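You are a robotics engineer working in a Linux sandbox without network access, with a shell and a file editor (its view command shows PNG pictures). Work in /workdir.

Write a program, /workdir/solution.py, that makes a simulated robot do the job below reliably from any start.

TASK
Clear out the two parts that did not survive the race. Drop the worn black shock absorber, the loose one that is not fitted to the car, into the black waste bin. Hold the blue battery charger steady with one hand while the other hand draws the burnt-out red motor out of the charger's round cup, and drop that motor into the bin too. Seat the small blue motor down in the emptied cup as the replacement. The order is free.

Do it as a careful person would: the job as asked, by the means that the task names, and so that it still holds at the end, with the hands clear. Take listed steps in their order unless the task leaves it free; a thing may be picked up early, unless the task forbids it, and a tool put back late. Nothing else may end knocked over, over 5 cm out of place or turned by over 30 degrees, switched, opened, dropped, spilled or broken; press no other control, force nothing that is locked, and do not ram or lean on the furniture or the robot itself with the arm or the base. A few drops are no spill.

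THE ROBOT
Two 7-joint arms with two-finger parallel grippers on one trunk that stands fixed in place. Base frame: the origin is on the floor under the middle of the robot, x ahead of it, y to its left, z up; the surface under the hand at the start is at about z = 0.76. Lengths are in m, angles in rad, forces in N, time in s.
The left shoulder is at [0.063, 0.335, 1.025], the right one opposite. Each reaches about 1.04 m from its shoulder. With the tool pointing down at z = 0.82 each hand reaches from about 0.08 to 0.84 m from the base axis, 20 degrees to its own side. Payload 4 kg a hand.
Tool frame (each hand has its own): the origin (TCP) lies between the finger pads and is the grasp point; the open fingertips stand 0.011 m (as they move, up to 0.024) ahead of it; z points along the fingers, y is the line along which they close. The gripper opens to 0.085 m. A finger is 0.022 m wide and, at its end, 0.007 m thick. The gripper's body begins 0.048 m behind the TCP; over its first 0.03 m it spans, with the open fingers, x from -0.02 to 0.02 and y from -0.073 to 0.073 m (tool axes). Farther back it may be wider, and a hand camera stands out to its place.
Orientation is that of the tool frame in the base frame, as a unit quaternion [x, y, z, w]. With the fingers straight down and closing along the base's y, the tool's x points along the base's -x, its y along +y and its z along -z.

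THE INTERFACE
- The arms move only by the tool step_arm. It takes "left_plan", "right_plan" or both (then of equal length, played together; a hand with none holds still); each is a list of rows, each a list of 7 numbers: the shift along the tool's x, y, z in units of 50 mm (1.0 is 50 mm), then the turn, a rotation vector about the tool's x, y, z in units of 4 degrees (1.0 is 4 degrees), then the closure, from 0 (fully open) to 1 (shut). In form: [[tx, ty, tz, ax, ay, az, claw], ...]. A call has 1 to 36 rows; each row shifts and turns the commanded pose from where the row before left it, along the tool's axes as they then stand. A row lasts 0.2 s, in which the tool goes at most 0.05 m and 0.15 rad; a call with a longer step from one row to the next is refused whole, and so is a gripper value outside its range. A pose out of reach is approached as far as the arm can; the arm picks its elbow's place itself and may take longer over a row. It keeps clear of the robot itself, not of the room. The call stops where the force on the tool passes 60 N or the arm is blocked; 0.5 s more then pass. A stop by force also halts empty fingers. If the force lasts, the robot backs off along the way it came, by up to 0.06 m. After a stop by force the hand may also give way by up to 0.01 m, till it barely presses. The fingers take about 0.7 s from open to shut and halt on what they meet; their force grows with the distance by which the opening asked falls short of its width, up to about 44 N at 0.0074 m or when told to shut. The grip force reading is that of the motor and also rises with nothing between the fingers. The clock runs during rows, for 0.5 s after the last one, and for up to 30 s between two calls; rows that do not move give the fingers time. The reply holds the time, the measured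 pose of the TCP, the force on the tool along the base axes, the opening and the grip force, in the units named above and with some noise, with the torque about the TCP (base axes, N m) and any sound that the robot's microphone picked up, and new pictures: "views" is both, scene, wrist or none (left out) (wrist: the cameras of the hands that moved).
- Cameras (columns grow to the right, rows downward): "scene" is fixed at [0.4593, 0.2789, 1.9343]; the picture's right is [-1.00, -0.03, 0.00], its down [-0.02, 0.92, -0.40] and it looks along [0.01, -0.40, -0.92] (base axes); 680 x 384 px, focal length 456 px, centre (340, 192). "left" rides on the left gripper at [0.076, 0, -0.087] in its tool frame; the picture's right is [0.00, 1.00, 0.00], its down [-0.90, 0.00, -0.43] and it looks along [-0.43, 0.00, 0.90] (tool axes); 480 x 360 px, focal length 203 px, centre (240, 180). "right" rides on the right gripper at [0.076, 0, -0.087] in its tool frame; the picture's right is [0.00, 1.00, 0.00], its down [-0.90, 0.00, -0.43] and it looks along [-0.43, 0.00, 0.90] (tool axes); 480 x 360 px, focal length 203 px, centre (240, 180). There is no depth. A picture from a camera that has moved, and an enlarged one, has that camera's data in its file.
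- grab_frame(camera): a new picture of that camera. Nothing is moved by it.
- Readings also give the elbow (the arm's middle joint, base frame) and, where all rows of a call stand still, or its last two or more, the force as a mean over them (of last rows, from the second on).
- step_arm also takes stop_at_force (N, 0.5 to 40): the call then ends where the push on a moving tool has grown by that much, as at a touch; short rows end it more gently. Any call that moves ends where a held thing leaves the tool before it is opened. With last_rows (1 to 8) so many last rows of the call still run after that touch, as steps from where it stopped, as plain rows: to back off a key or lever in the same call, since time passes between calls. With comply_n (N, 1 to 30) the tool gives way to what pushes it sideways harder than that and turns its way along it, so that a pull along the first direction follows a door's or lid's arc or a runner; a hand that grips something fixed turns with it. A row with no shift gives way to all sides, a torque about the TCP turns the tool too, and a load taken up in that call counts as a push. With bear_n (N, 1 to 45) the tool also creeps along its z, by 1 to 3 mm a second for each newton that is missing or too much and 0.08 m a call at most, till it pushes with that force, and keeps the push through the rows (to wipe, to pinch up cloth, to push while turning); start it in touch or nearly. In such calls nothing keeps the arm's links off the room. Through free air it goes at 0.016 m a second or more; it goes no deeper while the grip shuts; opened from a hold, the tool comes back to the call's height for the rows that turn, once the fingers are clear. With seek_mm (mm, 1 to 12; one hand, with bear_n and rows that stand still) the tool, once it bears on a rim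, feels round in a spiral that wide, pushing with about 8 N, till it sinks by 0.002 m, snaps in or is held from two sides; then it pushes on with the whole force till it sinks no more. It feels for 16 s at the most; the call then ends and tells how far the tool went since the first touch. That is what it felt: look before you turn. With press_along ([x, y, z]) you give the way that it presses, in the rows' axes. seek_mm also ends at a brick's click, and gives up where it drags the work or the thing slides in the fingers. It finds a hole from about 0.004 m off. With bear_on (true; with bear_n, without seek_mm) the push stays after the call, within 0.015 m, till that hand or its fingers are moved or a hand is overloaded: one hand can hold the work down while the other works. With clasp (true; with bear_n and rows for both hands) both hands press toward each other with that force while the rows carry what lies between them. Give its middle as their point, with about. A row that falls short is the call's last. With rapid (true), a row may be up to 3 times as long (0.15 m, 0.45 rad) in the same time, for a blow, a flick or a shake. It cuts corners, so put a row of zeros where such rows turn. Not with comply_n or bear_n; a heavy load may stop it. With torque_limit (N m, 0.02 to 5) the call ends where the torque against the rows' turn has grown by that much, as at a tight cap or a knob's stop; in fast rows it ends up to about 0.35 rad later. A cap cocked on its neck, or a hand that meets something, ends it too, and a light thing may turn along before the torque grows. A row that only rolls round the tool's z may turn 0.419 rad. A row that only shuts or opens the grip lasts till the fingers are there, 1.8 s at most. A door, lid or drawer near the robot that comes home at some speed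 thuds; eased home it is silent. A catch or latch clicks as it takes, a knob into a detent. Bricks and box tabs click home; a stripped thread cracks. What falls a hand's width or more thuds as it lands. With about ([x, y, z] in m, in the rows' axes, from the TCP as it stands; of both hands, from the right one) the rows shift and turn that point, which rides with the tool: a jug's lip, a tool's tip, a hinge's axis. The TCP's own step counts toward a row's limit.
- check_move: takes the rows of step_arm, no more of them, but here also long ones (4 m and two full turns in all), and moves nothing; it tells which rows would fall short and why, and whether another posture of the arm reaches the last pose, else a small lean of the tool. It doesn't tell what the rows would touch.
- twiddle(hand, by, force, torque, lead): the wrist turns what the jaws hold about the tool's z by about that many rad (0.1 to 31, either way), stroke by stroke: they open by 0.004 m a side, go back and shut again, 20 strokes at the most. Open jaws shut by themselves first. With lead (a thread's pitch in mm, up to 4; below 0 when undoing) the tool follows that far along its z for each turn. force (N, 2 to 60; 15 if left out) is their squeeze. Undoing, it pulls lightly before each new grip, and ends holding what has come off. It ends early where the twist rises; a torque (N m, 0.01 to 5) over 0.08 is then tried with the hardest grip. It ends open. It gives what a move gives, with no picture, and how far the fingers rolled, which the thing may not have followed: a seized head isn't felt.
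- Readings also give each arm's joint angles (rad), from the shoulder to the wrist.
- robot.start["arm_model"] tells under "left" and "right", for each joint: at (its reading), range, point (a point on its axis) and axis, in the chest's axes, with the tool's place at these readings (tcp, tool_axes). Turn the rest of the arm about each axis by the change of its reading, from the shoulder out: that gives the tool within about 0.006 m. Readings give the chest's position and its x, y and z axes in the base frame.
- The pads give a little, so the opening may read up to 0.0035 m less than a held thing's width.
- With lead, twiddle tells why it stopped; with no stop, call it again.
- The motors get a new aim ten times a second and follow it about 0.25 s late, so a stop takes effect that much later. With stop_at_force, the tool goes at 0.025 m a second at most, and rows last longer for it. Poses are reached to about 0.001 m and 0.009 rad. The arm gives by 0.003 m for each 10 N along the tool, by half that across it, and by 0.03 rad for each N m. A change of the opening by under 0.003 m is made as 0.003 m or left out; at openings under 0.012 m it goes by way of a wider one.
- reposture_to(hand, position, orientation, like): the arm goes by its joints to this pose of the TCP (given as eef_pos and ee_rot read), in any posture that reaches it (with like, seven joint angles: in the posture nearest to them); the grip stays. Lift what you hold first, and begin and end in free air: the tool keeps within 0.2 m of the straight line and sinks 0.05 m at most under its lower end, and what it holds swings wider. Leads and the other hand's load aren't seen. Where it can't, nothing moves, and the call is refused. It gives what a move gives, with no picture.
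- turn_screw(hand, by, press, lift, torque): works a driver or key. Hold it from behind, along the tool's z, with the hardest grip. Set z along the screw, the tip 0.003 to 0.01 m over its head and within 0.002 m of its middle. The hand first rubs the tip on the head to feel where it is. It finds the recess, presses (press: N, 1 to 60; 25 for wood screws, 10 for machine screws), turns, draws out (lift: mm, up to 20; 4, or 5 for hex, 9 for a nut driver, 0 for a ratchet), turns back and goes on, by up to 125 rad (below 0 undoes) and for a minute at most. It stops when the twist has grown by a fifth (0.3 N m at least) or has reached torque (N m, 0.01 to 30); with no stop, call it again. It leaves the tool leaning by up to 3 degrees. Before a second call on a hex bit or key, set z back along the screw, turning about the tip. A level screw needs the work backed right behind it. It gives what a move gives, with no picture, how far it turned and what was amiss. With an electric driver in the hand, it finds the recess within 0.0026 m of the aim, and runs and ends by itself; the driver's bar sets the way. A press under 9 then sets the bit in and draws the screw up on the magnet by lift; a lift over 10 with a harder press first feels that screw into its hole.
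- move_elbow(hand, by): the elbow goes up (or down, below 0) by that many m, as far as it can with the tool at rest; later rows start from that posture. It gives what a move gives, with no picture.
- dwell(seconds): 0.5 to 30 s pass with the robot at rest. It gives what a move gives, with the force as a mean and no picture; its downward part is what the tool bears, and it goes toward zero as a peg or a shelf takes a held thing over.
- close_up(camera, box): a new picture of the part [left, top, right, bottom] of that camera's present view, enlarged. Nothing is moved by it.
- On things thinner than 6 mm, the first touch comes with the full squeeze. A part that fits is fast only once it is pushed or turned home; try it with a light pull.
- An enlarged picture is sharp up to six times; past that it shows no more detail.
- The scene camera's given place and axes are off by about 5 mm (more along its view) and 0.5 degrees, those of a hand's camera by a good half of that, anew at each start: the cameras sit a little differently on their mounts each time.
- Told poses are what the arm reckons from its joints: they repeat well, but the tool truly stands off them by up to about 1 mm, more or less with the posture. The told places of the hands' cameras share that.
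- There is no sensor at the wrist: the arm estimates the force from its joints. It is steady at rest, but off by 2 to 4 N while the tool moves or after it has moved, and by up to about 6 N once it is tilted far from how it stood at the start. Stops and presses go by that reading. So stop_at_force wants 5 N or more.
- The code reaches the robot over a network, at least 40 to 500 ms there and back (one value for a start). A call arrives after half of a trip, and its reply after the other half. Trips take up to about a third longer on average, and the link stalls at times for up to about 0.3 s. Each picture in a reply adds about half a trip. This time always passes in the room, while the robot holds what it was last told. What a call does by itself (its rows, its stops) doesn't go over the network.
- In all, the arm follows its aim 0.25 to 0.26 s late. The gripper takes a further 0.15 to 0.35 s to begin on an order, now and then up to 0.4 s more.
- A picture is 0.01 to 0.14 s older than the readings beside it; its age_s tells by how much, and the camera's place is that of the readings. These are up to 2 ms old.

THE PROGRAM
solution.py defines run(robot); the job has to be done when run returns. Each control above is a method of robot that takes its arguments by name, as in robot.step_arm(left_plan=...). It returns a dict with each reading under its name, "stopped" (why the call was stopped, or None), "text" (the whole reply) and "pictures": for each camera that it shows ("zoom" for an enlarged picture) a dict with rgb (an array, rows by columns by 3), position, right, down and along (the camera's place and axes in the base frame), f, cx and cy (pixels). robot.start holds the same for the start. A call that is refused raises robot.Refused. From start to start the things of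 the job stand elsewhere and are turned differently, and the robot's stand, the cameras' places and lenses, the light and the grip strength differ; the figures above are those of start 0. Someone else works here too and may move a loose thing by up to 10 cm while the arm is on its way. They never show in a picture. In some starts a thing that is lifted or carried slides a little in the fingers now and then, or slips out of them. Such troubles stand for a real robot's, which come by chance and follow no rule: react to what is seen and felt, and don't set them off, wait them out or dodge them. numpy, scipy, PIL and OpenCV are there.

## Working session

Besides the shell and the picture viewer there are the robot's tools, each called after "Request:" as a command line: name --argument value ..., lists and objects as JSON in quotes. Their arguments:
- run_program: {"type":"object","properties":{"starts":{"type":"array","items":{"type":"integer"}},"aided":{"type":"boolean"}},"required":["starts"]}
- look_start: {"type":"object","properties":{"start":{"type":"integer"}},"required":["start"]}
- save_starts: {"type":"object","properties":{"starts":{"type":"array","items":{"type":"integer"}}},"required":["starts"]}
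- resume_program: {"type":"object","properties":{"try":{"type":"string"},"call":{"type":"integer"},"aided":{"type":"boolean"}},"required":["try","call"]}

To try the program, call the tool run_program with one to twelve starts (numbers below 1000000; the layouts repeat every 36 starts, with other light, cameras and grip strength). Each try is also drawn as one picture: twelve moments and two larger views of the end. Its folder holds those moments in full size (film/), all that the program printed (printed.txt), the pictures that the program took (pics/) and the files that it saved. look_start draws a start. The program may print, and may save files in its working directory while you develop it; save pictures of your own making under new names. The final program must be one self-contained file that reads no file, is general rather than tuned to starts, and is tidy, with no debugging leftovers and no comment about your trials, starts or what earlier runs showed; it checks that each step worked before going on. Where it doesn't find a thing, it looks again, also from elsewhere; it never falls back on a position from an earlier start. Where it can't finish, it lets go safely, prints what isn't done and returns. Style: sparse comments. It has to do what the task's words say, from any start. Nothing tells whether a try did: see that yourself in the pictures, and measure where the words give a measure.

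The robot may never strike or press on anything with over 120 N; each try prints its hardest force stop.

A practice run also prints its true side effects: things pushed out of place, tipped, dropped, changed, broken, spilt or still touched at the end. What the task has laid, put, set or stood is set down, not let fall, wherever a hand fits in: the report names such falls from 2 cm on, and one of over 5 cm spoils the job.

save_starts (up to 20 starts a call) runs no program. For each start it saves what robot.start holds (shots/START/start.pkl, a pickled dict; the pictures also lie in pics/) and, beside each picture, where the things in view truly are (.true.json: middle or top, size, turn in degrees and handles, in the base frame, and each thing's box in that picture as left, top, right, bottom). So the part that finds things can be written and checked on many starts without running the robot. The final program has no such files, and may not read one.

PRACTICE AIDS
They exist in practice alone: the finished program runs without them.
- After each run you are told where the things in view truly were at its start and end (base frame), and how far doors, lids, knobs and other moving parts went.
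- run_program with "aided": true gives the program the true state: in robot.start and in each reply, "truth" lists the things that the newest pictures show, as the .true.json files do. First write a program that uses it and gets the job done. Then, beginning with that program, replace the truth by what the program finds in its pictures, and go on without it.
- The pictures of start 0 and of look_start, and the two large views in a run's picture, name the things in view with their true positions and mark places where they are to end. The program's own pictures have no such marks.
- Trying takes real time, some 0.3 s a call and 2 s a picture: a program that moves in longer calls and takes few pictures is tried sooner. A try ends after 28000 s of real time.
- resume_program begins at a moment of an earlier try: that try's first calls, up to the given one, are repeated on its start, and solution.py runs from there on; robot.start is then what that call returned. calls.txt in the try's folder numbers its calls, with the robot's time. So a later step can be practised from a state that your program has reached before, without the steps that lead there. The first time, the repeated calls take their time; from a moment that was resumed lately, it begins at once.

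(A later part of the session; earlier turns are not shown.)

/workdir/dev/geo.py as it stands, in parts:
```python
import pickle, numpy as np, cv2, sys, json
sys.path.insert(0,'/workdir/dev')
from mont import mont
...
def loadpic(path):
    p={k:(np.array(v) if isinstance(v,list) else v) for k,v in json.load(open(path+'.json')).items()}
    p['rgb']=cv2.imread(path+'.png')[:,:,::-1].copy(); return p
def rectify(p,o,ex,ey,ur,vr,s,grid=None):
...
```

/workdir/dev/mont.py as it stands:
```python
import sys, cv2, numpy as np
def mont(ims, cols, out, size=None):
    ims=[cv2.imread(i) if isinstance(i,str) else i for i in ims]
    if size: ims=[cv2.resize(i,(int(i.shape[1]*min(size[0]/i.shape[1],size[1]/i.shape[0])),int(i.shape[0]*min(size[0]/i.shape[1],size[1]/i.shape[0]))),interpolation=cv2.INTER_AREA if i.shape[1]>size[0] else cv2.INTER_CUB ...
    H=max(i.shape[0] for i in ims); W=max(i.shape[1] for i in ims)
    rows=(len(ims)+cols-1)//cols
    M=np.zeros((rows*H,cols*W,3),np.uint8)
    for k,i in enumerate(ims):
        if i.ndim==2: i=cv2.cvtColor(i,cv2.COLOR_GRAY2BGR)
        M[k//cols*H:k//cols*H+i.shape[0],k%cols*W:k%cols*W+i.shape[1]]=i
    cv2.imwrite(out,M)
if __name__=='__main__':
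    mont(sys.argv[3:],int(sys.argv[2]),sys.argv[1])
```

View /workdir/v/x.png

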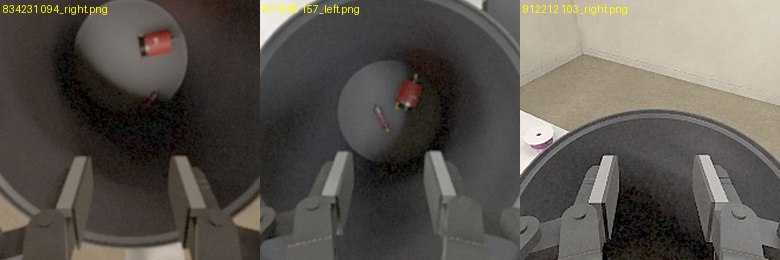

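Request:
run_program --starts '[828001,834232,840463,846694,852925,859156,865387,871618,877849,884080,890311,896542]'

```text
start 828001: the program ran to its end; ended at 195 s after 109 calls; force stops 0; side effects: none; picture: runs/076_start828001/film.png
truly, at the start (base frame, m): shock absorber middle [0.834, -0.078, 0.781], turned -90.0 degrees; waste bin middle [0.324, -0.133, 0.895], turned 13.0 degrees; battery charger middle [0.605, 0.164, 0.79], turned 3.0 degrees; electric motor middle [0.661, 0.145, 0.829], turned 3.0 degrees; electric motor middle [0.796, 0.13, 0.8], turned 3.0 degrees; charger motor cup top [0.661, 0.145, 0.802], turned 3.0 degrees
truly, at the end (base frame, m): shock absorber middle [0.287, -0.087, 0.771], turned -87.0 degrees; waste bin middle [0.323, -0.135, 0.895], turned 14.0 degrees; battery charger middle [0.605, 0.164, 0.79], turned 3.0 degrees; electric motor middle [0.309, -0.182, 0.782], turned -20.0 degrees; electric motor middle [0.661, 0.146, 0.829], turned -62.0 degrees; charger motor cup top [0.661, 0.145, 0.802], turned 3.0 degrees; front right car wheel middle [0.656, -0.177, 0.793], turned to -0.0 degrees (shut 0.0, open 360.0); front suspension arm middle [0.651, -0.212, 0.782], turned to -0.0 degrees (shut 0.0, open 6.0); front suspension arm middle [0.645, -0.291, 0.782], turned to -0.0 degrees (shut 0.0, open 6.0)
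truly, parts that move: charger start key slides from 0 (shut) to 2 (open) mm: -0 at the start, -0 to -0 on the way, -0 at the end; motor shaft turns from 0 (shut) to 360 (open) degrees: 0 at the start, -2.2 to 0 on the way, 0 at the end; charger mode dial turns from 0 (shut) to 120 (open) degrees: 0 at the start, 0 to 0 on the way, 0 at the end; upper bearings drawer slides from 0 (shut) to 125 (open) mm: 0 at the start, 0 to 0 on the way, 0 at the end; lower bearings drawer slides from 0 (shut) to 125 (open) mm: 0 at the start, 0 to 0 on the way, 0 at the end; motor shaft turns from 0 (shut) to 360 (open) degrees: -0 at the start, -0 to -0 on the way, -0 at the end; motor shaft turns from 0 (shut) to 360 (open) degrees: 0 at the start, 0 to 0 on the way, 0 at the end; motor shaft turns from 0 (shut) to 360 (open) degrees: -0 at the start, -0 to -0 on the way, -0 at the end
Done: the shock absorber and the red motor are in the bin, and the blue motor is in the cup.

start 834232: the program ran to its end; ended at 196 s after 108 calls; force stops 0; side effects: none; picture: runs/076_start834232/film.png
truly, at the start (base frame, m): shock absorber middle [0.884, -0.078, 0.781], turned -90.0 degrees; waste bin middle [0.354, -0.206, 0.895], turned 104.0 degrees; battery charger middle [0.685, 0.027, 0.79], turned 9.0 degrees; electric motor middle [0.743, 0.014, 0.829], turned 9.0 degrees; electric motor middle [0.99, 0.169, 0.8], turned -31.0 degrees; charger motor cup top [0.743, 0.014, 0.802], turned 9.0 degrees
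truly, at the end (base frame, m): shock absorber middle [0.311, -0.244, 0.771], turned 4.0 degrees; waste bin middle [0.352, -0.208, 0.895], turned 105.0 degrees; battery charger middle [0.685, 0.027, 0.79], turned 9.0 degrees; electric motor middle [0.33, -0.27, 0.782], turned -91.0 degrees; electric motor middle [0.743, 0.016, 0.829], turned 6.0 degrees; charger motor cup top [0.743, 0.014, 0.802], turned 9.0 degrees; spray bottle trigger middle [0.885, -0.522, 0.985], turned to -0.0 degrees (shut 0.0, open 20.0); front left car wheel middle [0.694, -0.326, 0.793], turned to -0.0 degrees (shut 0.0, open 360.0); front suspension arm middle [0.695, -0.291, 0.782], turned to -0.0 degrees (shut 0.0, open 6.0); oil bottle cap middle [0.805, -0.53, 0.863], turned -90.0 degrees; front suspension arm middle [0.701, -0.212, 0.782], turned to -0.0 degrees (shut 0.0, open 6.0); front right car wheel middle [0.706, -0.177, 0.793], turned to -0.0 degrees (shut 0.0, open 360.0)
truly, parts that move: charger mode dial turns from 0 (shut) to 120 (open) degrees: 0 at the start, 0 to 0 on the way, 0 at the end; motor shaft turns from 0 (shut) to 360 (open) degrees: 0 at the start, 0 to 2.6 on the way, -0 at the end; charger start key slides from 0 (shut) to 2 (open) mm: -0 at the start, -0 to -0 on the way, -0 at the end; motor shaft turns from 0 (shut) to 360 (open) degrees: 0 at the start, 0 to 0 on the way, 0 at the end; motor shaft turns from 0 (shut) to 360 (open) degrees: -0 at the start, -0 to -0 on the way, -0 at the end; front right car wheel turns from 0 (shut) to 360 (open) degrees: -0 at the start, -0 to -0 on the way, -0 at the end; front suspension arm turns from 0 (shut) to 6 (open) degrees: -0 at the start, -0 to -0 on the way, -0 at the end; upper washers drawer slides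 from 0 (shut) to 125 (open) mm: 0 at the start, 0 to 0 on the way, 0 at the end
Done: the shock absorber and the red motor are in the bin, and the blue motor is in the cup.

start 840463: the program ran to its end; ended at 178 s after 95 calls; force stops 0; side effects: none; picture: runs/076_start840463/film.png
truly, at the start (base frame, m): shock absorber middle [0.884, -0.028, 0.781], turned -90.0 degrees; waste bin middle [0.442, -0.132, 0.895], turned 141.0 degrees; battery charger middle [0.669, 0.129, 0.79], turned 179.0 degrees; electric motor middle [0.614, 0.151, 0.829], turned 179.0 degrees; electric motor middle [0.902, 0.224, 0.8], turned 92.0 degrees; charger motor cup top [0.614, 0.151, 0.802], turned 179.0 degrees
truly, at the end (base frame, m): shock absorber middle [0.452, -0.113, 0.772], turned -29.0 degrees; waste bin middle [0.441, -0.134, 0.895], turned 141.0 degrees; battery charger middle [0.669, 0.129, 0.79], turned 179.0 degrees; electric motor middle [0.41, -0.193, 0.793], turned 159.0 degrees; electric motor middle [0.615, 0.151, 0.829], turned 92.0 degrees; charger motor cup top [0.614, 0.151, 0.802], turned 179.0 degrees; spray bottle trigger middle [0.885, -0.472, 0.985], turned to -0.0 degrees (shut 0.0, open 20.0); motor shaft middle [0.615, 0.151, 0.836], turned to 0.0 degrees (shut 0.0, open 360.0); oil bottle cap middle [0.805, -0.48, 0.863], turned -90.0 degrees; charger start key middle [0.665, 0.184, 0.802], slid to -0.0 (shut 0.0, open 0.002); charger mode dial middle [0.715, 0.182, 0.81], turned to 0.0 degrees (shut 0.0, open 120.0); front left car wheel middle [0.694, -0.276, 0.793], turned to -0.0 degrees (shut 0.0, open 360.0); left steering hub middle [0.7, -0.261, 0.792], turned to -0.0 degrees (shut -18.0, open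 18.0); front suspension arm middle [0.695, -0.241, 0.782], turned to -0.0 degrees (shut 0.0, open 6.0); charger plug middle [0.632, -0.014, 0.781], turned -89.0 degrees; battery charger cord middle [0.561, 0.006, 0.779]
truly, parts that move: charger mode dial turns from 0 (shut) to 120 (open) degrees: 0 at the start, 0 to 0 on the way, 0 at the end; charger start key slides from 0 (shut) to 2 (open) mm: -0 at the start, -0 to -0 on the way, -0 at the end; lower washers drawer slides from 0 (shut) to 125 (open) mm: 0 at the start, 0 to 0 on the way, 0 at the end; motor shaft turns from 0 (shut) to 360 (open) degrees: 0 at the start, -0.7 to 0 on the way, 0 at the end; motor shaft turns from 0 (shut) to 360 (open) degrees: 0 at the start, 0 to 0 on the way, 0 at the end; motor shaft turns from 0 (shut) to 360 (open) degrees: 0 at the start, 0 to 0 on the way, 0 at the end; rear right car wheel turns from 0 (shut) to 360 (open) degrees: -0 at the start, -0 to -0 on the way, -0 at the end; front right car wheel turns from 0 (shut) to 360 (open) degrees: -0 at the start, -0 to -0 on the way, -0 at the end
Done: the shock absorber and the red motor are in the bin, and the blue motor is in the cup.

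start 846694: the program ran to its end; ended at 186 s after 105 calls; force stops 0; side effects: none; picture: runs/076_start846694/film.png
truly, at the start (base frame, m): shock absorber middle [0.834, -0.078, 0.781], turned -90.0 degrees; waste bin middle [0.402, -0.286, 0.895], turned 89.0 degrees; battery charger middle [0.606, 0.071, 0.79], turned -149.0 degrees; electric motor middle [0.548, 0.061, 0.829], turned -149.0 degrees; electric motor middle [0.781, -0.026, 0.8], turned -4.0 degrees; charger motor cup top [0.548, 0.061, 0.802], turned -149.0 degrees
truly, at the end (base frame, m): shock absorber middle [0.379, -0.219, 0.772], turned 26.0 degrees; waste bin middle [0.401, -0.287, 0.895], turned 88.0 degrees; battery charger middle [0.606, 0.071, 0.79], turned -149.0 degrees; electric motor middle [0.549, 0.059, 0.829], turned 57.0 degrees; charger motor cup top [0.548, 0.061, 0.802], turned -149.0 degrees
truly, parts that move: charger mode dial turns from 0 (shut) to 120 (open) degrees: 0 at the start, 0 to 0 on the way, 0 at the end; motor shaft turns from 0 (shut) to 360 (open) degrees: 0 at the start, 0 to 3.2 on the way, -0 at the end; charger start key slides from 0 (shut) to 2 (open) mm: -0 at the start, -0 to -0 on the way, -0 at the end; motor shaft turns from 0 (shut) to 360 (open) degrees: 0 at the start, 0 to 0 on the way, 0 at the end; motor shaft turns from 0 (shut) to 360 (open) degrees: 0 at the start, 0 to 0 on the way, 0 at the end; front right car wheel turns from 0 (shut) to 360 (open) degrees: -0 at the start, -0 to -0 on the way, -0 at the end; right steering hub turns from -18 (shut) to 18 (open) degrees: -0 at the start, -0 to -0 on the way, -0 at the end; front left car wheel turns from 0 (shut) to 360 (open) degrees: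 -0 at the start, -0 to -0 on the way, -0 at the end
Done: the shock absorber and the red motor are in the bin, and the blue motor is in the cup.

start 852925: the program ran to its end; ended at 250 s after 140 calls; force stops 0; side effects: none; picture: runs/076_start852925/film.png
truly, at the start (base frame, m): shock absorber middle [0.834, -0.128, 0.781], turned -90.0 degrees; waste bin middle [0.329, -0.308, 0.895], turned 93.0 degrees; battery charger middle [0.595, 0.059, 0.79], turned -124.0 degrees; electric motor middle [0.546, 0.026, 0.829], turned -124.0 degrees; electric motor middle [0.854, 0.147, 0.8], turned 147.0 degrees; charger motor cup top [0.546, 0.026, 0.802], turned -124.0 degrees
truly, at the end (base frame, m): shock absorber middle [0.327, -0.317, 0.772], turned -122.0 degrees; waste bin middle [0.329, -0.31, 0.895], turned 93.0 degrees; battery charger middle [0.595, 0.059, 0.79], turned -124.0 degrees; electric motor middle [0.546, 0.026, 0.829], turned 130.0 degrees; charger motor cup top [0.546, 0.026, 0.802], turned -124.0 degrees; charger mode dial middle [0.576, 0.127, 0.81], turned to 0.0 degrees (shut 0.0, open 120.0); charger start key middle [0.547, 0.086, 0.802], slid to -0.0 (shut 0.0, open 0.002); upper washers drawer middle [0.93, 0.269, 1.008], slid to 0.0 (shut 0.0, open 0.125); front right car wheel middle [0.656, -0.227, 0.793], turned to -0.0 degrees (shut 0.0, open 360.0); battery charger cord middle [0.71, -0.034, 0.795]
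truly, parts that move: lower washers drawer slides from 0 (shut) to 125 (open) mm: 0 at the start, 0 to 0 on the way, 0 at the end; motor shaft turns from 0 (shut) to 360 (open) degrees: 0 at the start, 0 to 5.8 on the way, -0 at the end; charger mode dial turns from 0 (shut) to 120 (open) degrees: 0 at the start, 0 to 0 on the way, 0 at the end; charger start key slides from 0 (shut) to 2 (open) mm: -0 at the start, -0 to -0 on the way, -0 at the end; motor shaft turns from 0 (shut) to 360 (open) degrees: -0 at the start, -0 to -0 on the way, -0 at the end; motor shaft turns from 0 (shut) to 360 (open) degrees: 0 at the start, 0 to 0 on the way, 0 at the end; front right car wheel turns from 0 (shut) to 360 (open) degrees: -0 at the start, -0 to -0 on the way, -0 at the end; right steering hub turns from -18 (shut) to 18 (open) degrees: -0 at the start, -0 to -0 on the way, -0 at the end
Done: the shock absorber and the red motor are in the bin, and the blue motor is in the cup.

start 859156: the program ran to its end; ended at 177 s after 93 calls; force stops 0; side effects: none; picture: runs/076_start859156/film.png
truly, at the start (base frame, m): shock absorber middle [0.834, -0.028, 0.781], turned -90.0 degrees; waste bin middle [0.364, 0.039, 0.895], turned -58.0 degrees; battery charger middle [0.65, 0.18, 0.79], turned -90.0 degrees; electric motor middle [0.628, 0.125, 0.829], turned -90.0 degrees; electric motor middle [0.893, 0.214, 0.8], turned 24.0 degrees; charger motor cup top [0.628, 0.125, 0.802], turned -90.0 degrees
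truly, at the end (base frame, m): shock absorber middle [0.458, 0.048, 0.772], turned 27.0 degrees; waste bin middle [0.409, 0.006, 0.895], turned -58.0 degrees; battery charger middle [0.65, 0.18, 0.79], turned -90.0 degrees; electric motor middle [0.365, -0.023, 0.782], turned 64.0 degrees; electric motor middle [0.628, 0.126, 0.829], turned -16.0 degrees; charger motor cup top [0.628, 0.125, 0.802], turned -90.0 degrees; upper washers drawer middle [0.93, 0.369, 1.008], slid to 0.0 (shut 0.0, open 0.125); upper wheel nuts drawer middle [0.93, 0.466, 1.008], slid to 0.0 (shut 0.0, open 0.125); charger mode dial middle [0.596, 0.225, 0.81], turned to 0.0 degrees (shut 0.0, open 120.0); lower washers drawer middle [0.93, 0.369, 0.935], slid to 0.0 (shut 0.0, open 0.125); motor shaft middle [0.628, 0.126, 0.836], turned to -0.0 degrees (shut 0.0, open 360.0); lower wheel nuts drawer middle [0.93, 0.466, 0.935], slid to 0.0 (shut 0.0, open 0.125); drive pins drawer middle [0.93, 0.563, 1.008], slid to 0.0 (shut 0.0, open 0.125); charger start key middle [0.595, 0.175, 0.802], slid to -0.0 (shut 0.0, open 0.002); sponge middle [0.59, 0.43, 0.776]; battery pack middle [0.668, 0.42, 0.771], turned -82.0 degrees
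truly, parts that move: motor shaft turns from 0 (shut) to 360 (open) degrees: 0 at the start, 0 to 10.2 on the way, -0 at the end; motor shaft turns from 0 (shut) to 360 (open) degrees: 0 at the start, 0 to 0 on the way, 0 at the end; motor shaft turns from 0 (shut) to 360 (open) degrees: 0 at the start, 0 to 0 on the way, 0 at the end; charger mode dial turns from 0 (shut) to 120 (open) degrees: 0 at the start, 0 to 0 on the way, 0 at the end; charger start key slides from 0 (shut) to 2 (open) mm: -0 at the start, -0 to -0 on the way, -0 at the end; lower washers drawer slides from 0 (shut) to 125 (open) mm: 0 at the start, 0 to 0 on the way, 0 at the end; upper bearings drawer slides from 0 (shut) to 125 (open) mm: 0 at the start, 0 to 0 on the way, 0 at the end; front right car wheel turns from 0 (shut) to 360 (open) degrees: -0 at the start, -0 to -0 on the way, -0 at the end
Done: the shock absorber and the red motor are in the bin, and the blue motor is in the cup.

start 865387: the program ran to its end; ended at 216 s after 112 calls; force stops 0; side effects: none; picture: runs/076_start865387/film.png
truly, at the start (base frame, m): shock absorber middle [0.834, -0.028, 0.781], turned -90.0 degrees; waste bin middle [0.413, -0.165, 0.895], turned -25.0 degrees; battery charger middle [0.462, 0.202, 0.79], turned 159.0 degrees; electric motor middle [0.419, 0.242, 0.829], turned 159.0 degrees; electric motor middle [0.937, 0.249, 0.8], turned -1.0 degrees; charger motor cup top [0.419, 0.242, 0.802], turned 159.0 degrees; charger plug middle [0.402, 0.081, 0.781], turned -87.0 degrees
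truly, at the end (base frame, m): shock absorber middle [0.424, -0.146, 0.772], turned 29.0 degrees; waste bin middle [0.413, -0.165, 0.895], turned -25.0 degrees; battery charger middle [0.462, 0.202, 0.79], turned 159.0 degrees; electric motor middle [0.427, -0.198, 0.782], turned 84.0 degrees; electric motor middle [0.42, 0.241, 0.829], turned 54.0 degrees; charger mode dial middle [0.523, 0.236, 0.81], turned to 0.0 degrees (shut 0.0, open 120.0); motor shaft middle [0.42, 0.241, 0.836], turned to -0.0 degrees (shut 0.0, open 360.0); charger start key middle [0.477, 0.255, 0.802], slid to -0.0 (shut 0.0, open 0.002)
truly, parts that move: charger mode dial turns from 0 (shut) to 120 (open) degrees: 0 at the start, 0 to 0 on the way, 0 at the end; charger start key slides from 0 (shut) to 2 (open) mm: -0 at the start, -0 to -0 on the way, -0 at the end; upper washers drawer slides from 0 (shut) to 125 (open) mm: 0 at the start, 0 to 0 on the way, 0 at the end; lower washers drawer slides from 0 (shut) to 125 (open) mm: 0 at the start, 0 to 0 on the way, 0 at the end; upper bearings drawer slides from 0 (shut) to 125 (open) mm: 0 at the start, 0 to 0 on the way, 0 at the end; upper spur gears drawer slides from 0 (shut) to 125 (open) mm: 0 at the start, 0 to 0 on the way, 0 at the end; shocks drawer slides from 0 (shut) to 125 (open) mm: 0 at the start, 0 to 0 on the way, 0 at the end; front right car wheel turns from 0 (shut) to 360 (open) degrees: -0 at the start, -0 to -0 on the way, -0 at the end
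Done: the shock absorber and the red motor are in the bin, and the blue motor is in the cup.

start 871618: the program ran to its end; ended at 163 s after 95 calls; force stops 0; side effects: none; picture: runs/076_start871618/film.png
truly, at the start (base frame, m): shock absorber middle [0.834, -0.078, 0.781], turned -90.0 degrees; waste bin middle [0.399, -0.192, 0.895], turned -129.0 degrees; battery charger middle [0.408, 0.152, 0.79], turned -111.0 degrees; electric motor middle [0.368, 0.108, 0.829], turned -111.0 degrees; electric motor middle [0.959, 0.187, 0.8], turned 106.0 degrees; charger motor cup top [0.368, 0.108, 0.802], turned -111.0 degrees; charger mode dial middle [0.374, 0.213, 0.81], turned to 0.0 degrees (shut 0.0, open 120.0); charger start key middle [0.355, 0.167, 0.802], slid to -0.0 (shut 0.0, open 0.002)
truly, at the end (base frame, m): shock absorber middle [0.41, -0.184, 0.772], turned -22.0 degrees; waste bin middle [0.399, -0.192, 0.895], turned -129.0 degrees; battery charger middle [0.408, 0.152, 0.79], turned -111.0 degrees; electric motor middle [0.393, -0.205, 0.782], turned -113.0 degrees; electric motor middle [0.368, 0.11, 0.829], turned 156.0 degrees; charger motor cup top [0.368, 0.108, 0.802], turned -111.0 degrees; motor shaft middle [0.368, 0.11, 0.836], turned to 0.0 degrees (shut 0.0, open 360.0); upper washers drawer middle [0.93, 0.319, 1.008], slid to 0.0 (shut 0.0, open 0.125); charger plug middle [0.474, 0.01, 0.781], turned -91.0 degrees
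truly, parts that move: charger mode dial turns from 0 (shut) to 120 (open) degrees: 0 at the start, 0 to 0 on the way, 0 at the end; charger start key slides from 0 (shut) to 2 (open) mm: -0 at the start, -0 to -0 on the way, -0 at the end; front right car wheel turns from 0 (shut) to 360 (open) degrees: -0 at the start, -0 to -0 on the way, -0 at the end; motor shaft turns from 0 (shut) to 360 (open) degrees: -0 at the start, -0 to -0 on the way, 0 at the end; rear right car wheel turns from 0 (shut) to 360 (open) degrees: -0 at the start, -0 to -0 on the way, -0 at the end; upper bearings drawer slides from 0 (shut) to 125 (open) mm: 0 at the start, 0 to 0 on the way, 0 at the end; lower washers drawer slides from 0 (shut) to 125 (open) mm: 0 at the start, 0 to 0 on the way, 0 at the end; lower bearings drawer slides from 0 (shut) to 125 (open) mm: 0 at the start, 0 to 0 on the way, 0 at the end
Done: the shock absorber and the red motor are in the bin, and the blue motor is in the cup.

start 877849: the program ran to its end; ended at 226 s after 100 calls; force stops 0; side effects: none; picture: runs/076_start877849/film.png
truly, at the start (base frame, m): shock absorber middle [0.834, -0.078, 0.781], turned -90.0 degrees; waste bin middle [0.3, -0.217, 0.895], turned -152.0 degrees; battery charger middle [0.603, 0.134, 0.79], turned -57.0 degrees; electric motor middle [0.615, 0.076, 0.829], turned -57.0 degrees; electric motor middle [0.778, 0.133, 0.8], turned -169.0 degrees; charger motor cup top [0.615, 0.076, 0.802], turned -57.0 degrees
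truly, at the end (base frame, m): waste bin middle [0.3, -0.217, 0.895], turned -152.0 degrees; battery charger middle [0.603, 0.134, 0.79], turned -57.0 degrees; electric motor middle [0.615, 0.076, 0.829], turned 161.0 degrees; spray bottle trigger middle [0.835, -0.522, 0.985], turned to -0.0 degrees (shut 0.0, open 20.0); motor shaft middle [0.615, 0.076, 0.836], turned to 0.0 degrees (shut 0.0, open 360.0); oil bottle cap middle [0.755, -0.53, 0.863], turned -90.0 degrees; charger mode dial middle [0.533, 0.142, 0.81], turned to 0.0 degrees (shut 0.0, open 120.0); charger start key middle [0.56, 0.1, 0.802], slid to -0.0 (shut 0.0, open 0.002); measuring cup middle [0.67, -0.525, 0.79], turned -90.0 degrees; shock oil bottle middle [0.755, -0.53, 0.814], turned -90.0 degrees; battery pack middle [0.575, -0.56, 0.771], turned -87.0 degrees; upper washers drawer middle [0.93, 0.319, 1.008], slid to 0.0 (shut 0.0, open 0.125); battery pack middle [0.505, -0.57, 0.771], turned -94.0 degrees; battery charger cord middle [0.745, 0.061, 0.79]; spray bottle middle [0.872, -0.522, 0.895], turned 0.0 degrees
truly, parts that move: motor shaft turns from 0 (shut) to 360 (open) degrees: -0 at the start, -0.2 to -0 on the way, 0 at the end; charger mode dial turns from 0 (shut) to 120 (open) degrees: 0 at the start, 0 to 0 on the way, 0 at the end; charger start key slides from 0 (shut) to 2 (open) mm: -0 at the start, -0 to -0 on the way, -0 at the end; lower washers drawer slides from 0 (shut) to 125 (open) mm: 0 at the start, 0 to 0 on the way, 0 at the end; upper bearings drawer slides from 0 (shut) to 125 (open) mm: 0 at the start, 0 to 0 on the way, 0 at the end; motor shaft turns from 0 (shut) to 360 (open) degrees: 0 at the start, 0 to 0 on the way, 0 at the end; motor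 shaft turns from 0 (shut) to 360 (open) degrees: -0 at the start, -0 to -0 on the way, -0 at the end; front right car wheel turns from 0 (shut) to 360 (open) degrees: -0 at the start, -0 to -0 on the way, -0 at the end
Done: the shock absorber and the red motor are in the bin, and the blue motor is in the cup.

start 884080: the program ran to its end; ended at 207 s after 106 calls; force stops 0; side effects: none; picture: runs/076_start884080/film.png
truly, at the start (base frame, m): shock absorber middle [0.834, -0.028, 0.781], turned -90.0 degrees; waste bin middle [0.396, -0.2, 0.895], turned 155.0 degrees; battery charger middle [0.524, 0.212, 0.79], turned 167.0 degrees; electric motor middle [0.475, 0.245, 0.829], turned 167.0 degrees; electric motor middle [0.866, 0.258, 0.8], turned 92.0 degrees; charger motor cup top [0.475, 0.245, 0.802], turned 167.0 degrees
truly, at the end (base frame, m): shock absorber middle [0.38, -0.225, 0.772], turned -4.0 degrees; waste bin middle [0.396, -0.2, 0.895], turned 155.0 degrees; battery charger middle [0.524, 0.212, 0.79], turned 168.0 degrees; electric motor middle [0.343, -0.177, 0.782], turned -94.0 degrees; electric motor middle [0.476, 0.244, 0.829], turned 127.0 degrees; spray bottle trigger middle [0.835, -0.472, 0.985], turned to -0.0 degrees (shut 0.0, open 20.0); oil bottle cap middle [0.755, -0.48, 0.863], turned -90.0 degrees; motor shaft middle [0.476, 0.244, 0.836], turned to 0.0 degrees (shut 0.0, open 360.0); charger mode dial middle [0.58, 0.255, 0.81], turned to 0.0 degrees (shut 0.0, open 120.0); charger start key middle [0.531, 0.267, 0.802], slid to -0.0 (shut 0.0, open 0.002); measuring cup middle [0.67, -0.475, 0.79], turned -90.0 degrees; battery pack middle [0.575, -0.51, 0.771], turned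 -87.0 degrees; charger plug middle [0.473, 0.08, 0.781], turned -90.0 degrees; shock oil bottle middle [0.755, -0.48, 0.814], turned -90.0 degrees; battery pack middle [0.505, -0.52, 0.771], turned -94.0 degrees
truly, parts that move: motor shaft turns from 0 (shut) to 360 (open) degrees: -0 at the start, -2.5 to -0 on the way, 0 at the end; upper washers drawer slides from 0 (shut) to 125 (open) mm: 0 at the start, 0 to 0 on the way, 0 at the end; upper wheel nuts drawer slides from 0 (shut) to 125 (open) mm: 0 at the start, 0 to 0 on the way, 0 at the end; lower washers drawer slides from 0 (shut) to 125 (open) mm: 0 at the start, 0 to 0 on the way, 0 at the end; lower wheel nuts drawer slides from 0 (shut) to 125 (open) mm: 0 at the start, 0 to 0 on the way, 0 at the end; drive pins drawer slides from 0 (shut) to 125 (open) mm: 0 at the start, 0 to 0 on the way, 0 at the end; upper bearings drawer slides from 0 (shut) to 125 (open) mm: 0 at the start, 0 to 0 on the way, 0 at the end; charger mode dial turns from 0 (shut) to 120 (open) degrees: 0 at the start, 0 to 0 on the way, 0 at the end
Done: the shock absorber and the red motor are in the bin, and the blue motor is in the cup.

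start 890311: the program ran to its end; ended at 420 s after 227 calls; force stops 0; side effects: charger was pushed out of place; charger cord was pushed out of place; picture: runs/076_start890311/film.png
truly, at the start (base frame, m): shock absorber middle [0.834, -0.078, 0.781], turned -90.0 degrees; waste bin middle [0.324, -0.195, 0.895], turned 140.0 degrees; battery charger middle [0.519, 0.089, 0.79], turned -16.0 degrees; electric motor middle [0.566, 0.053, 0.829], turned -16.0 degrees; electric motor middle [0.792, 0.198, 0.8], turned 63.0 degrees; charger motor cup top [0.566, 0.053, 0.802], turned -16.0 degrees; charger mode dial middle [0.461, 0.049, 0.81], turned to 0.0 degrees (shut 0.0, open 120.0)
truly, at the end (base frame, m): waste bin middle [0.326, -0.199, 0.895], turned 139.0 degrees; battery charger middle [0.529, 0.02, 0.79], turned -57.0 degrees; electric motor middle [0.539, -0.037, 0.829], turned 153.0 degrees; charger motor cup top [0.541, -0.038, 0.802], turned -57.0 degrees; motor shaft middle [0.54, -0.037, 0.836], turned to 45.8 degrees (shut 0.0, open 360.0); body clip middle [0.657, -0.226, 0.829], turned -90.0 degrees; front right car wheel middle [0.656, -0.177, 0.793], turned to -0.0 degrees (shut 0.0, open 360.0); right steering hub middle [0.659, -0.193, 0.792], turned to -0.0 degrees (shut -18.0, open 18.0); aerial nut middle [0.753, -0.258, 0.823], turned -90.0 degrees; front suspension arm middle [0.651, -0.212, 0.782], turned to -0.0 degrees (shut 0.0, open 6.0); charger start key middle [0.486, -0.015, 0.802], slid to -0.0 (shut 0.0, open 0.002); battery charger cord middle [0.721, -0.022, 0.802]; charger mode dial middle [0.459, 0.028, 0.81], turned to 0.0 degrees (shut 0.0, open 120.0); front suspension arm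 middle [0.645, -0.291, 0.782], turned to -0.0 degrees (shut 0.0, open 6.0); front left car wheel middle [0.644, -0.326, 0.793], turned to -0.0 degrees (shut 0.0, open 360.0)
truly, parts that move: charger mode dial turns from 0 (shut) to 120 (open) degrees: 0 at the start, 0 to 0 on the way, 0 at the end; motor shaft turns from 0 (shut) to 360 (open) degrees: 0 at the start, -1.7 to 49.7 on the way, 45.8 at the end; charger start key slides from 0 (shut) to 2 (open) mm: -0 at the start, -0 to -0 on the way, -0 at the end; front right car wheel turns from 0 (shut) to 360 (open) degrees: -0 at the start, -0 to -0 on the way, -0 at the end; right steering hub turns from -18 (shut) to 18 (open) degrees: -0 at the start, -0 to -0 on the way, -0 at the end; motor shaft turns from 0 (shut) to 360 (open) degrees: 0 at the start, 0 to 0 on the way, 0 at the end; motor shaft turns from 0 (shut) to 360 (open) degrees: 0 at the start, 0 to 0 on the way, 0 at the end; front suspension arm turns from 0 (shut) to 6 (open) degrees: -0 at the start, -0 to -0 on the way, -0 at the end
Done: the shock absorber and the red motor are in the bin, and the blue motor is in the cup.

start 896542: the program ran to its end; ended at 206 s after 98 calls; force stops 0; side effects: none; picture: runs/076_start896542/film.png
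truly, at the start (base frame, m): shock absorber middle [0.834, -0.078, 0.781], turned -90.0 degrees; waste bin middle [0.356, -0.283, 0.895], turned 163.0 degrees; battery charger middle [0.554, 0.081, 0.79], turned 148.0 degrees; electric motor middle [0.519, 0.128, 0.829], turned 148.0 degrees; electric motor middle [0.874, 0.122, 0.8], turned -179.0 degrees; charger motor cup top [0.519, 0.128, 0.802], turned 148.0 degrees
truly, at the end (base frame, m): shock absorber middle [0.385, -0.316, 0.772], turned -148.0 degrees; waste bin middle [0.356, -0.283, 0.895], turned 163.0 degrees; battery charger middle [0.554, 0.081, 0.79], turned 149.0 degrees; electric motor middle [0.327, -0.24, 0.782], turned -138.0 degrees; electric motor middle [0.52, 0.128, 0.829], turned -179.0 degrees; motor shaft middle [0.52, 0.128, 0.836], turned to 0.0 degrees (shut 0.0, open 360.0); charger mode dial middle [0.621, 0.103, 0.81], turned to 0.0 degrees (shut 0.0, open 120.0); charger start key middle [0.579, 0.13, 0.802], slid to -0.0 (shut 0.0, open 0.002); upper washers drawer middle [0.93, 0.319, 1.008], slid to 0.0 (shut 0.0, open 0.125); battery pack middle [0.505, -0.57, 0.771], turned -94.0 degrees
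truly, parts that move: charger mode dial turns from 0 (shut) to 120 (open) degrees: 0 at the start, 0 to 0 on the way, 0 at the end; motor shaft turns from 0 (shut) to 360 (open) degrees: -0 at the start, -0 to -0 on the way, 0 at the end; charger start key slides from 0 (shut) to 2 (open) mm: -0 at the start, -0 to -0 on the way, -0 at the end; front right car wheel turns from 0 (shut) to 360 (open) degrees: -0 at the start, -0 to -0 on the way, -0 at the end; front suspension arm turns from 0 (shut) to 6 (open) degrees: -0 at the start, -0 to -0 on the way, -0 at the end; lower washers drawer slides from 0 (shut) to 125 (open) mm: 0 at the start, 0 to 0 on the way, 0 at the end; front left car wheel turns from 0 (shut) to 360 (open) degrees: -0 at the start, -0 to -0 on the way, -0 at the end; front suspension arm turns from 0 (shut) to 6 (open) degrees: -0 at the start, -0 to -0 on the way, -0 at the end
Done: the shock absorber and the red motor are in the bin, and the blue motor is in the cup.
```

```bash
cd /workdir/runs/076_start890311; awk '{printf "%s:%s:%s ", $1,$2,substr($4,1,4)}' calls.txt; echo; ls pics | grep png | sed 's/.png//' | tr '\n' ' '; python - <<'E'
from PIL import Image, ImageDraw
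import glob
fs=[f for f in sorted(glob.glob('pics/*.png')) if 'zoom' not in f and 'scene' not in f][4:]
print(len(fs))
W=9; s=Image.new('RGB',(W*200,(len(fs)+W-1)//W*150))
for i,f in enumerate(fs):
    im=Image.open(f).convert('RGB').resize((200,150),Image.LANCZOS); ImageDraw.Draw(im).text((2,2),f[5:-4],fill=(255,0,0)); s.paste(im,(i%W*200,i//W*150))
s.save('/workdir/v/z.png')
E
```

```text
1:0.1:grab 2:0.3:grab 3:0.8:grab 4:7.6:step 5:15.3:repo 6:15.4:grab 7:15.8:clos 8:20.7:step 9:26.6:repo 10:27.4:step 11:27.5:grab 12:27.8:clos 13:31.7:step 14:31.8:grab 15:34.0:step 16:34.1:grab 17:36.4:step 18:37.8:step 19:39.2:step 20:41.4:step 21:44.2:repo 22:45.0:step 23:45.2:grab 24:45.4:clos 25:48.0:repo 26:48.8:step 27:48.9:grab 28:51.0:step 29:51.1:grab 30:53.4:step 31:55.0:step 32:57.0:step 33:58.8:step 34:60.1:step 35:61.7:step 36:61.8:grab 37:68.7:step 38:68.8:grab 39:73.1:step 40:74.3:step 41:75.3:step 42:78.1:step 43:78.2:grab 44:80.0:step 45:81.2:step 46:83.5:repo 47:85.6:repo 48:85.8:grab 49:86.3:clos 50:91.7:step 51:94.3:repo 52:97.4:repo 53:98.2:step 54:98.3:grab 55:98.5:clos 56:101.6:step 57:101.7:grab 58:103.8:step 59:103.9:grab 60:106.2:step 61:108.1:step 62:109.9:step 63:110.0:grab 64:115.3:repo 65:121.9:step 66:122.0:grab 67:124.7:step 68:126.2:step 69:127.2:step 70:129.0:step 71:129.1:grab 72:130.6:step 73:138.2:step 74:141.0:repo 75:141.8:step 76:141.9:grab 77:142.1:clos 78:147.4:step 79:147.5:grab 80:149.6:step 81:149.7:grab 82:152.0:step 83:153.8:step 84:155.6:step 85:158.4:step 86:159.8:step 87:162.4:dwel 88:162.5:grab 89:164.5:repo 90:164.6:grab 91:165.0:clos 92:173.6:step 93:175.3:repo 94:176.1:step 95:176.2:grab 96:176.4:clos 97:181.3:step 98:181.4:grab 99:183.5:step 100:183.6:grab 101:185.9:step 102:187.9:step 103:189.7:step 104:192.8:step 105:194.2:step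 106:196.8:dwel 107:196.9:grab 108:199.0:repo 109:199.1:grab 110:199.6:clos 111:200.2:grab 112:202.4:repo 113:202.5:grab 114:202.8:clos 115:210.8:step 116:215.4:repo 117:216.2:step 118:216.3:grab 119:216.5:clos 120:218.1:step 121:218.2:grab 122:220.3:step 123:220.4:grab 124:222.7:step 125:224.5:step 126:226.0:step 127:227.4:step 128:230.0:dwel 129:230.1:grab 130:232.2:repo 131:232.3:grab 132:232.7:clos 133:233.3:grab 134:235.8:repo 135:235.9:grab 136:236.1:clos 137:244.6:step 138:248.5:repo 139:252.3:repo 140:254.8:repo 141:255.6:step 142:255.7:grab 143:255.9:clos 144:257.8:step 145:259.4:repo 146:260.6:repo 147:261.5:step 148:261.6:grab 149:263.7:step 150:263.8:grab 151:266.1:step 152:268.3:step 153:270.3:step 154:271.9:step 155:272.1:grab 156:277.2:repo 157:279.1:repo 158:280.9:repo 159:281.1:grab 160:281.2:clos 161:287.8:step 162:292.2:repo 163:294.3:repo 164:296.3:repo 165:298.4:repo 166:300.4:repo 167:303.8:repo 168:307.0:repo 169:307.8:step 170:307.9:grab 171:308.1:clos 172:319.1:step 173:325.4:repo 174:328.8:repo 175:329.6:step 176:329.8:grab 177:329.9:clos 178:332.1:repo 179:332.9:step 180:333.0:grab 181:335.1:step 182:335.2:grab 183:337.5:step 184:343.5:step 185:345.4:step 186:348.8:step 187:350.9:step 188:352.9:step 189:354.7:step 190:361.5:step 191:365.8:repo 192:369.2:repo 193:370.0:step 194:370.1:grab 195:370.5:clos 196:375.9:repo 197:376.7:step 198:376.8:grab 199:377.0:clos 200:380.5:step 201:380.6:grab 202:382.7:step 203:382.8:grab 204:385.1:step 205:386.7:step 206:388.5:step 207:395.6:step 208:395.7:grab 209:395.9:clos 210:396.3:grab 211:397.8:step 212:400.7:step 213:401.9:step 214:403.9:step 215:404.0:grab 216:404.2:clos 217:404.4:clos 218:404.6:grab 219:406.7:step 220:410.4:repo 221:410.5:grab 222:410.9:clos 223:414.0:repo 224:416.4:repo 225:419.8:repo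 
000_left 000_right 000_scene 001_scene 002_left 003_right 008_left 009_zoom 015_left 016_zoom 019_left 021_left 030_right 031_zoom 034_right 037_right 045_scene 048_right 054_right 061_left 062_zoom 069_right 070_zoom 072_right 075_right 080_scene 084_right 090_right 096_left 097_zoom 100_left 102_left 110_scene 112_left 113_zoom 118_left 119_zoom 121_left 124_left 132_scene 134_left 135_zoom 136_scene 138_left 139_zoom 144_left 145_zoom 147_left 149_left 156_scene 158_left 159_zoom 160_scene 162_left 163_zoom 170_left 171_zoom 176_left 179_left 184_scene 188_right 189_zoom 203_left 204_zoom 210_left 211_zoom 214_left 216_left 230_right 231_zoom 234_right 235_zoom 237_right 239_right 245_right 246_zoom 247_scene 252_right 253_zoom 254_zoom 255_scene 258_left 259_zoom 44
```

View /workdir/v/z.png

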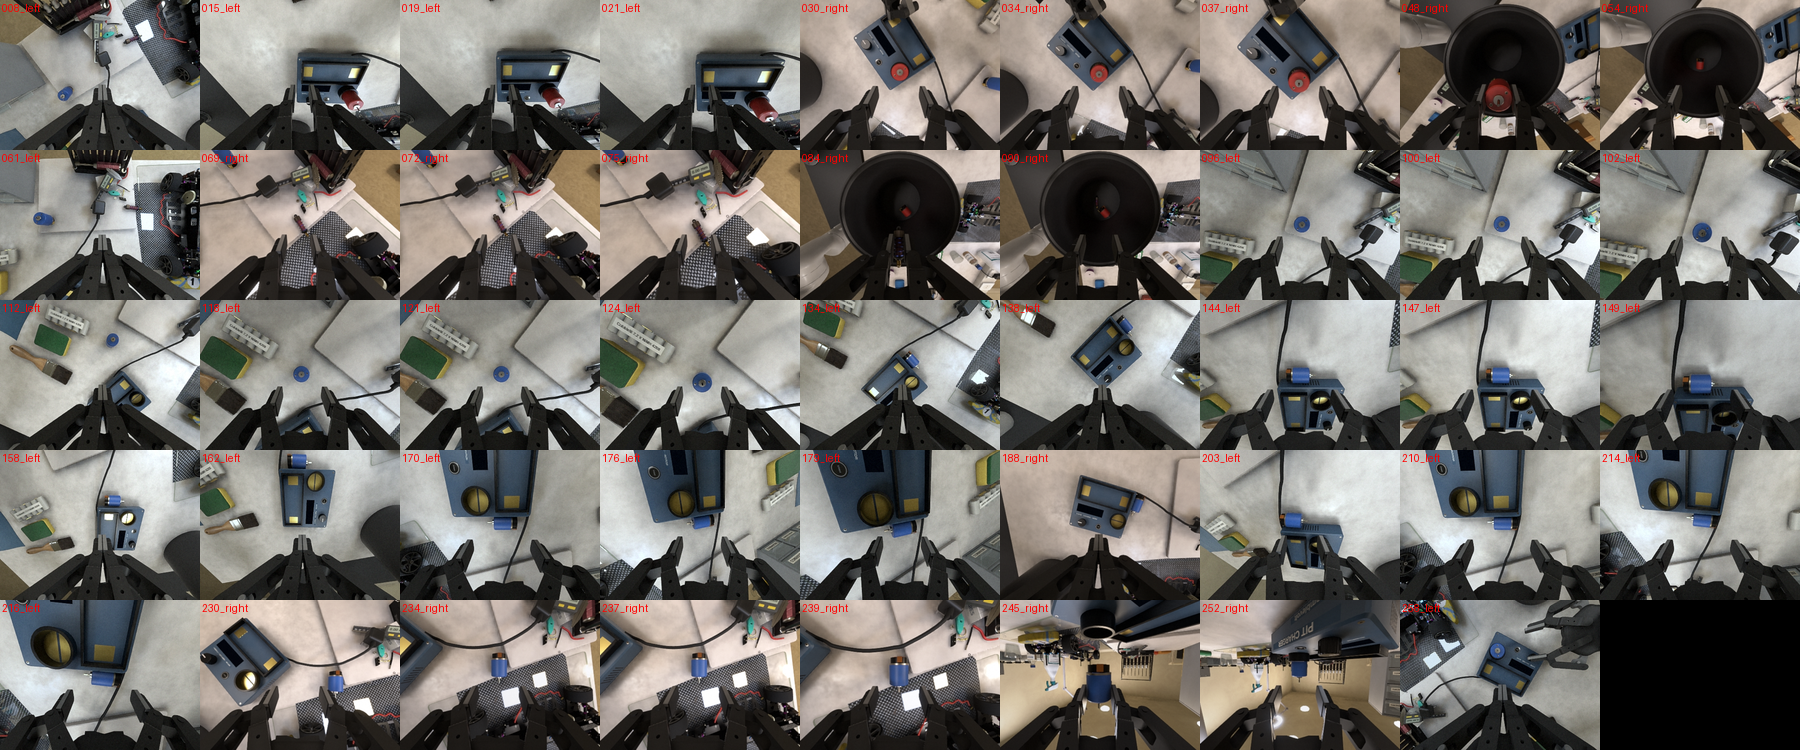

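```bash
cd /workdir/runs/076_start890311; ls film | tr '\n' ' '; python - <<'E'
import sys,glob; sys.path.insert(0,'/workdir/dev')
from geo import *
ims=[]
for f in ['138_left','162_left','170_left','188_right','203_left','210_left','216_left','230_right']:
    p=loadpic('pics/'+f); im=rectify(p,[0,0,0.79],[0,-1,0],[-1,0,0],(-0.22,0.12),(-0.78,-0.42),1000); cv2.putText(im,f,(3,14),0,0.5,(0,0,255),1)
    cv2.drawMarker(im,(int((-0.053+0.22)*1000),int((-0.566+0.78)*1000)),(0,0,255)); ims.append(im[:360,:340])
cv2.imwrite('/workdir/v/z.png',np.vstack([np.hstack(ims[:4]),np.hstack(ims[4:])]))
E
cd /workdir; sed -n 1272,1303p solution.py; sed -n 1667,1726p solution.py; sed -n 1795,1860p solution.py
```

```text
00_0s.png 01_21s.png 02_51s.png 03_74s.png 04_97s.png 05_122s.png 06_163s.png 07_197s.png 08_230s.png 09_272s.png 10_366s.png 11_420s.png 

def shock_grips(pose, solids):
    """Tool poses that grip the shock absorber across its body, and the merit of each."""
    middle, axis = pose[0], pose[1][:, 2]
    skew, tilt, roll, along, over = grid(np.radians(np.arange(-55, 56, 5)), np.radians(np.arange(-65, 66, 5)),
                                         [0, np.pi], [-0.008, -0.004, 0.002], [0.0015, 0.0055])
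    azimuth, pivot = np.arctan2(axis[1], axis[0]), middle + axis * along[:, None]
    rotation = leaning(azimuth + skew, tilt, roll)
    position = pivot - rotation[:, :, 2] * (tip_reach(2 * SHOCK_RADIUS) - 0.005)
    position[:, 2] = middle[2] - SHOCK_RADIUS + over + tip_drop(rotation, 2 * SHOCK_RADIUS)
    # The closing fingers swing it square to them.
    share, end = grid(np.linspace(0, 1, 4), [-SHOCK_LENGTH / 2, SHOCK_LENGTH / 2])
    beside = [[*solid[:7], 2.0] for solid in solids if solid[6] < middle[2] < solid[7] + 0.0045]
    room = distance_to(beside, pivot[:, None] + heading(azimuth + skew[:, None] * share) * (end - along[:, None])[..., None])
    lack = np.maximum(np.minimum(room[:, :2].min(1) - 0.001, 0.006) - room.min(1), 0)
    merit = (-3 * skew ** 2 - 8 * np.maximum(np.abs(skew) - 0.65, 0) - 400 * lack
             - 0.8 * np.abs(tilt) - 1000 * (over - 0.001) - 0.3 * camera_under(rotation))
    return position, rotation, np.where(lack > 0.008, -np.inf, merit)


def end_grips(name, pose, solids):
    """Tool poses that grip a lying thing by its two ends, and the merit of each."""
    axis, tip = pose[1][:, 2], tip_reach(0.06)
    middle = pose[0] + axis * (0 if name == "shock" else MOTOR_SHAFT / 2)
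    tilt, roll, aside, depth = grid(np.radians(np.arange(-70, 71, 5)), [0, np.pi], np.array([-8, -7, -4, 0, 4, 7, 8]) / 1000,
                                    [0.005, 0.007, 0.01])
    rotation = leaning(np.arctan2(axis[1], axis[0]) + np.pi / 2 + 0 * tilt, tilt, roll)
    position = middle - rotation[:, :, 0] * aside[:, None] - rotation[:, :, 2] * (tip - depth)[:, None]
    room = closing_room(position, rotation, OPEN, 0.06, solids)
    margin = np.min([room + 0.003, depth - 0.0025, 0.012 - np.abs(aside)], axis=0)  # a shallow grip squirts it out
    return position, rotation, 500 * margin - 4.4 - np.abs(tilt) - 0.3 * camera_under(rotation)
        return found

    def waste_reaches(self, name, hands, most=20):
        found = []
        for hand in hands:
            merit = self.bin_merit(hand)
            for reach in self.grip_reaches(name, hand, most=most) if np.isfinite(merit) else []:
                reach.merit += merit
                found.append(reach)
        return found

    def push_reaches(self, hands):
        """Ways for shut fingers to get behind the shock absorber where it lies along the pit board's edge."""
        sight = self.sight
        if not sight.board_edge():
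            return []
        out, push = sight.board_edge()
        along = unit(push)
        if distance_to(sight.lying_cord, sight.known["shock"][0] + np.outer(np.linspace(0.3, 1.1, 15), push)).min() < 0.02:
            return []
        tilt, cant, aside = grid(np.radians(np.arange(0, 46, 5)), [0, 0.12, 0.24], [0.004, 0.006])
        rotation = turn(np.cross(UP, out), cant) @ leaning(np.arctan2(along[1], along[0]) + 0 * tilt, -tilt)
        position = sight.known["shock"][0] + out * aside[:, None] - along * 0.05 - rotation[:, :, 2] * tip_reach(0)
        position[:, 2] = PLATE_Z + 0.001 + tip_drop(rotation, 0.004)
        solids = [solid for solid in sight.solids() if solid[7] != BOARD_Z]
        return [reach for hand in hands for reach in
                self.reaches(hand, position, rotation, 0.0, -tilt - 2 * cant - 100 * aside, solids, along * PUSH)]

    def push_out(self):
        """Slides the shock absorber along the pit board's edge, stroke by stroke, till it lies free."""
        pilot, sight = self.pilot, self.sight
        for _ in range(5):
            if not sight.board_edge():
                return
            reach = self.close_in("shock", self.push_reaches)
            hand, push = reach.hand, sight.board_edge()[1]
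            pilot.glide(hand, [(reach.position, reach.rotation)], 0.02, stop_at_force=9)
            if np.linalg.norm(pilot.pose(hand)[0] - reach.position) < 0.004:
                pilot.shift(hand, unit(push) * min(np.linalg.norm(push) + 0.009, PUSH), 0.01, stop_at_force=15)
            else:
                self.failed.append(reach)
            self.back_out(reach)
            sight.inspect("shock", hand)

    def pick_up(self, name, plan):
        """Takes a loose thing by one of the planned grips; if there is none, it is first moved to a better place."""
        def any_grip(hands):
            return [reach for hand in hands for reach in self.grip_reaches(name, hand)]

        try:
            reach = self.close_in(name, plan)
        except NoWay:
            if name == "shock" and self.sight.board_edge() and not any_grip(HANDS):
                self.push_out()
            else:
                self.take(name, self.close_in(name, any_grip))
                self.put_down()
            reach = self.close_in(name, plan)
        self.take(name, reach)

        self.throw_away()

    def blue_reaches(self, hands):
        """Grips on the blue motor with which the hand also gets down to the cup."""
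        position, rotation, style, merit = motor_grips(upright(*self.sight.cup()))
        merit -= 3 * np.maximum(np.arccos(np.clip(-rotation[:, 2, 2], -1, 1)) - 0.6, 0)
        found = []
        for hand in hands:
            seats = self.reaches(hand, position, rotation, 0.052, merit, self.sight.solids(("blue",)), most=2000)
            styles = {style[seat.index]: 0.5 * seat.merit for seat in reversed(seats)}
            found += self.grip_reaches("blue", hand, styles)
        return found

    def lower_into_cup(self):
        """Lines the held motor up with the cup by sight and lowers it by feel. True if it got to the cup's floor."""
        pilot, sight, hand = self.pilot, self.sight, self.hand

        def over_cup(gap):
            r = pilot.aim[hand][1]
            r = pointing(r @ self.grasp[1][:, 2]).T @ r
            return sight.cup() + UP * gap - r @ self.grasp[0], r

        def height():
            p, r = pilot.pose(hand)
            return (p + r @ self.grasp[0])[2] - CUP_FLOOR_Z

        view = sight.look(hand)
        self.set_grasp(sight.in_hand(hand, "blue", self.grasp, view))
        if view.likeness("charger", sight.known["charger"])[1] < 0.25 or not sight.detect("charger", hand, view):
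            sight.follow_charger()
        if np.linalg.norm(over_cup(LIFT)[0] - pilot.aim[hand][0]) > 0.025:
            return False
        self.check_hold(pilot.glide(hand, [over_cup(0.045)], 0.015))
        pilot.shift(hand, -UP * 0.055, 0.01, stop_at_force=8)
        if height() > 0.003:
            pilot.bear(hand, 10)
        if height() > 0.007:
            pilot.bear(hand, 10, seek_mm=7)
        self.check_hold()
        if height() < 0.007:
            return True
        self.check_hold(pilot.glide(hand, [(pilot.aim[hand][0] + UP * 0.02, pilot.aim[hand][1]), over_cup(LIFT)], 0.015))
        return False

    def seat_blue(self):
        sight = self.sight
        sight.need("blue")
        if not sight.in_cup("blue"):
            if sight.known["blue"][1][2, 2] < 0.9:
                sight.search("charger")  # a sideways grip hides the cup from the hand's camera later on
            self.pick_up("blue", self.blue_reaches)
            yaws = np.radians(np.arange(0, 360, 5))
            for _ in range(4):
                way = self.hover(np.tile(sight.cup(), (len(yaws), 1)), turn(UP, yaws), 0 * yaws)
                if self.lower_into_cup():
                    break
                self.failed.append(way)
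            else:
                raise Trouble("the blue motor does not go into the cup")
            self.release(way)
            view = sight.look(way.hand)
            sight.detect("charger", way.hand, view)
            if not (sight.detect("blue", way.hand, view) and sight.in_cup("blue")):
                sight.search("blue")
        if not sight.in_cup("blue"):
            raise Trouble("the blue motor is not down in the cup")
```

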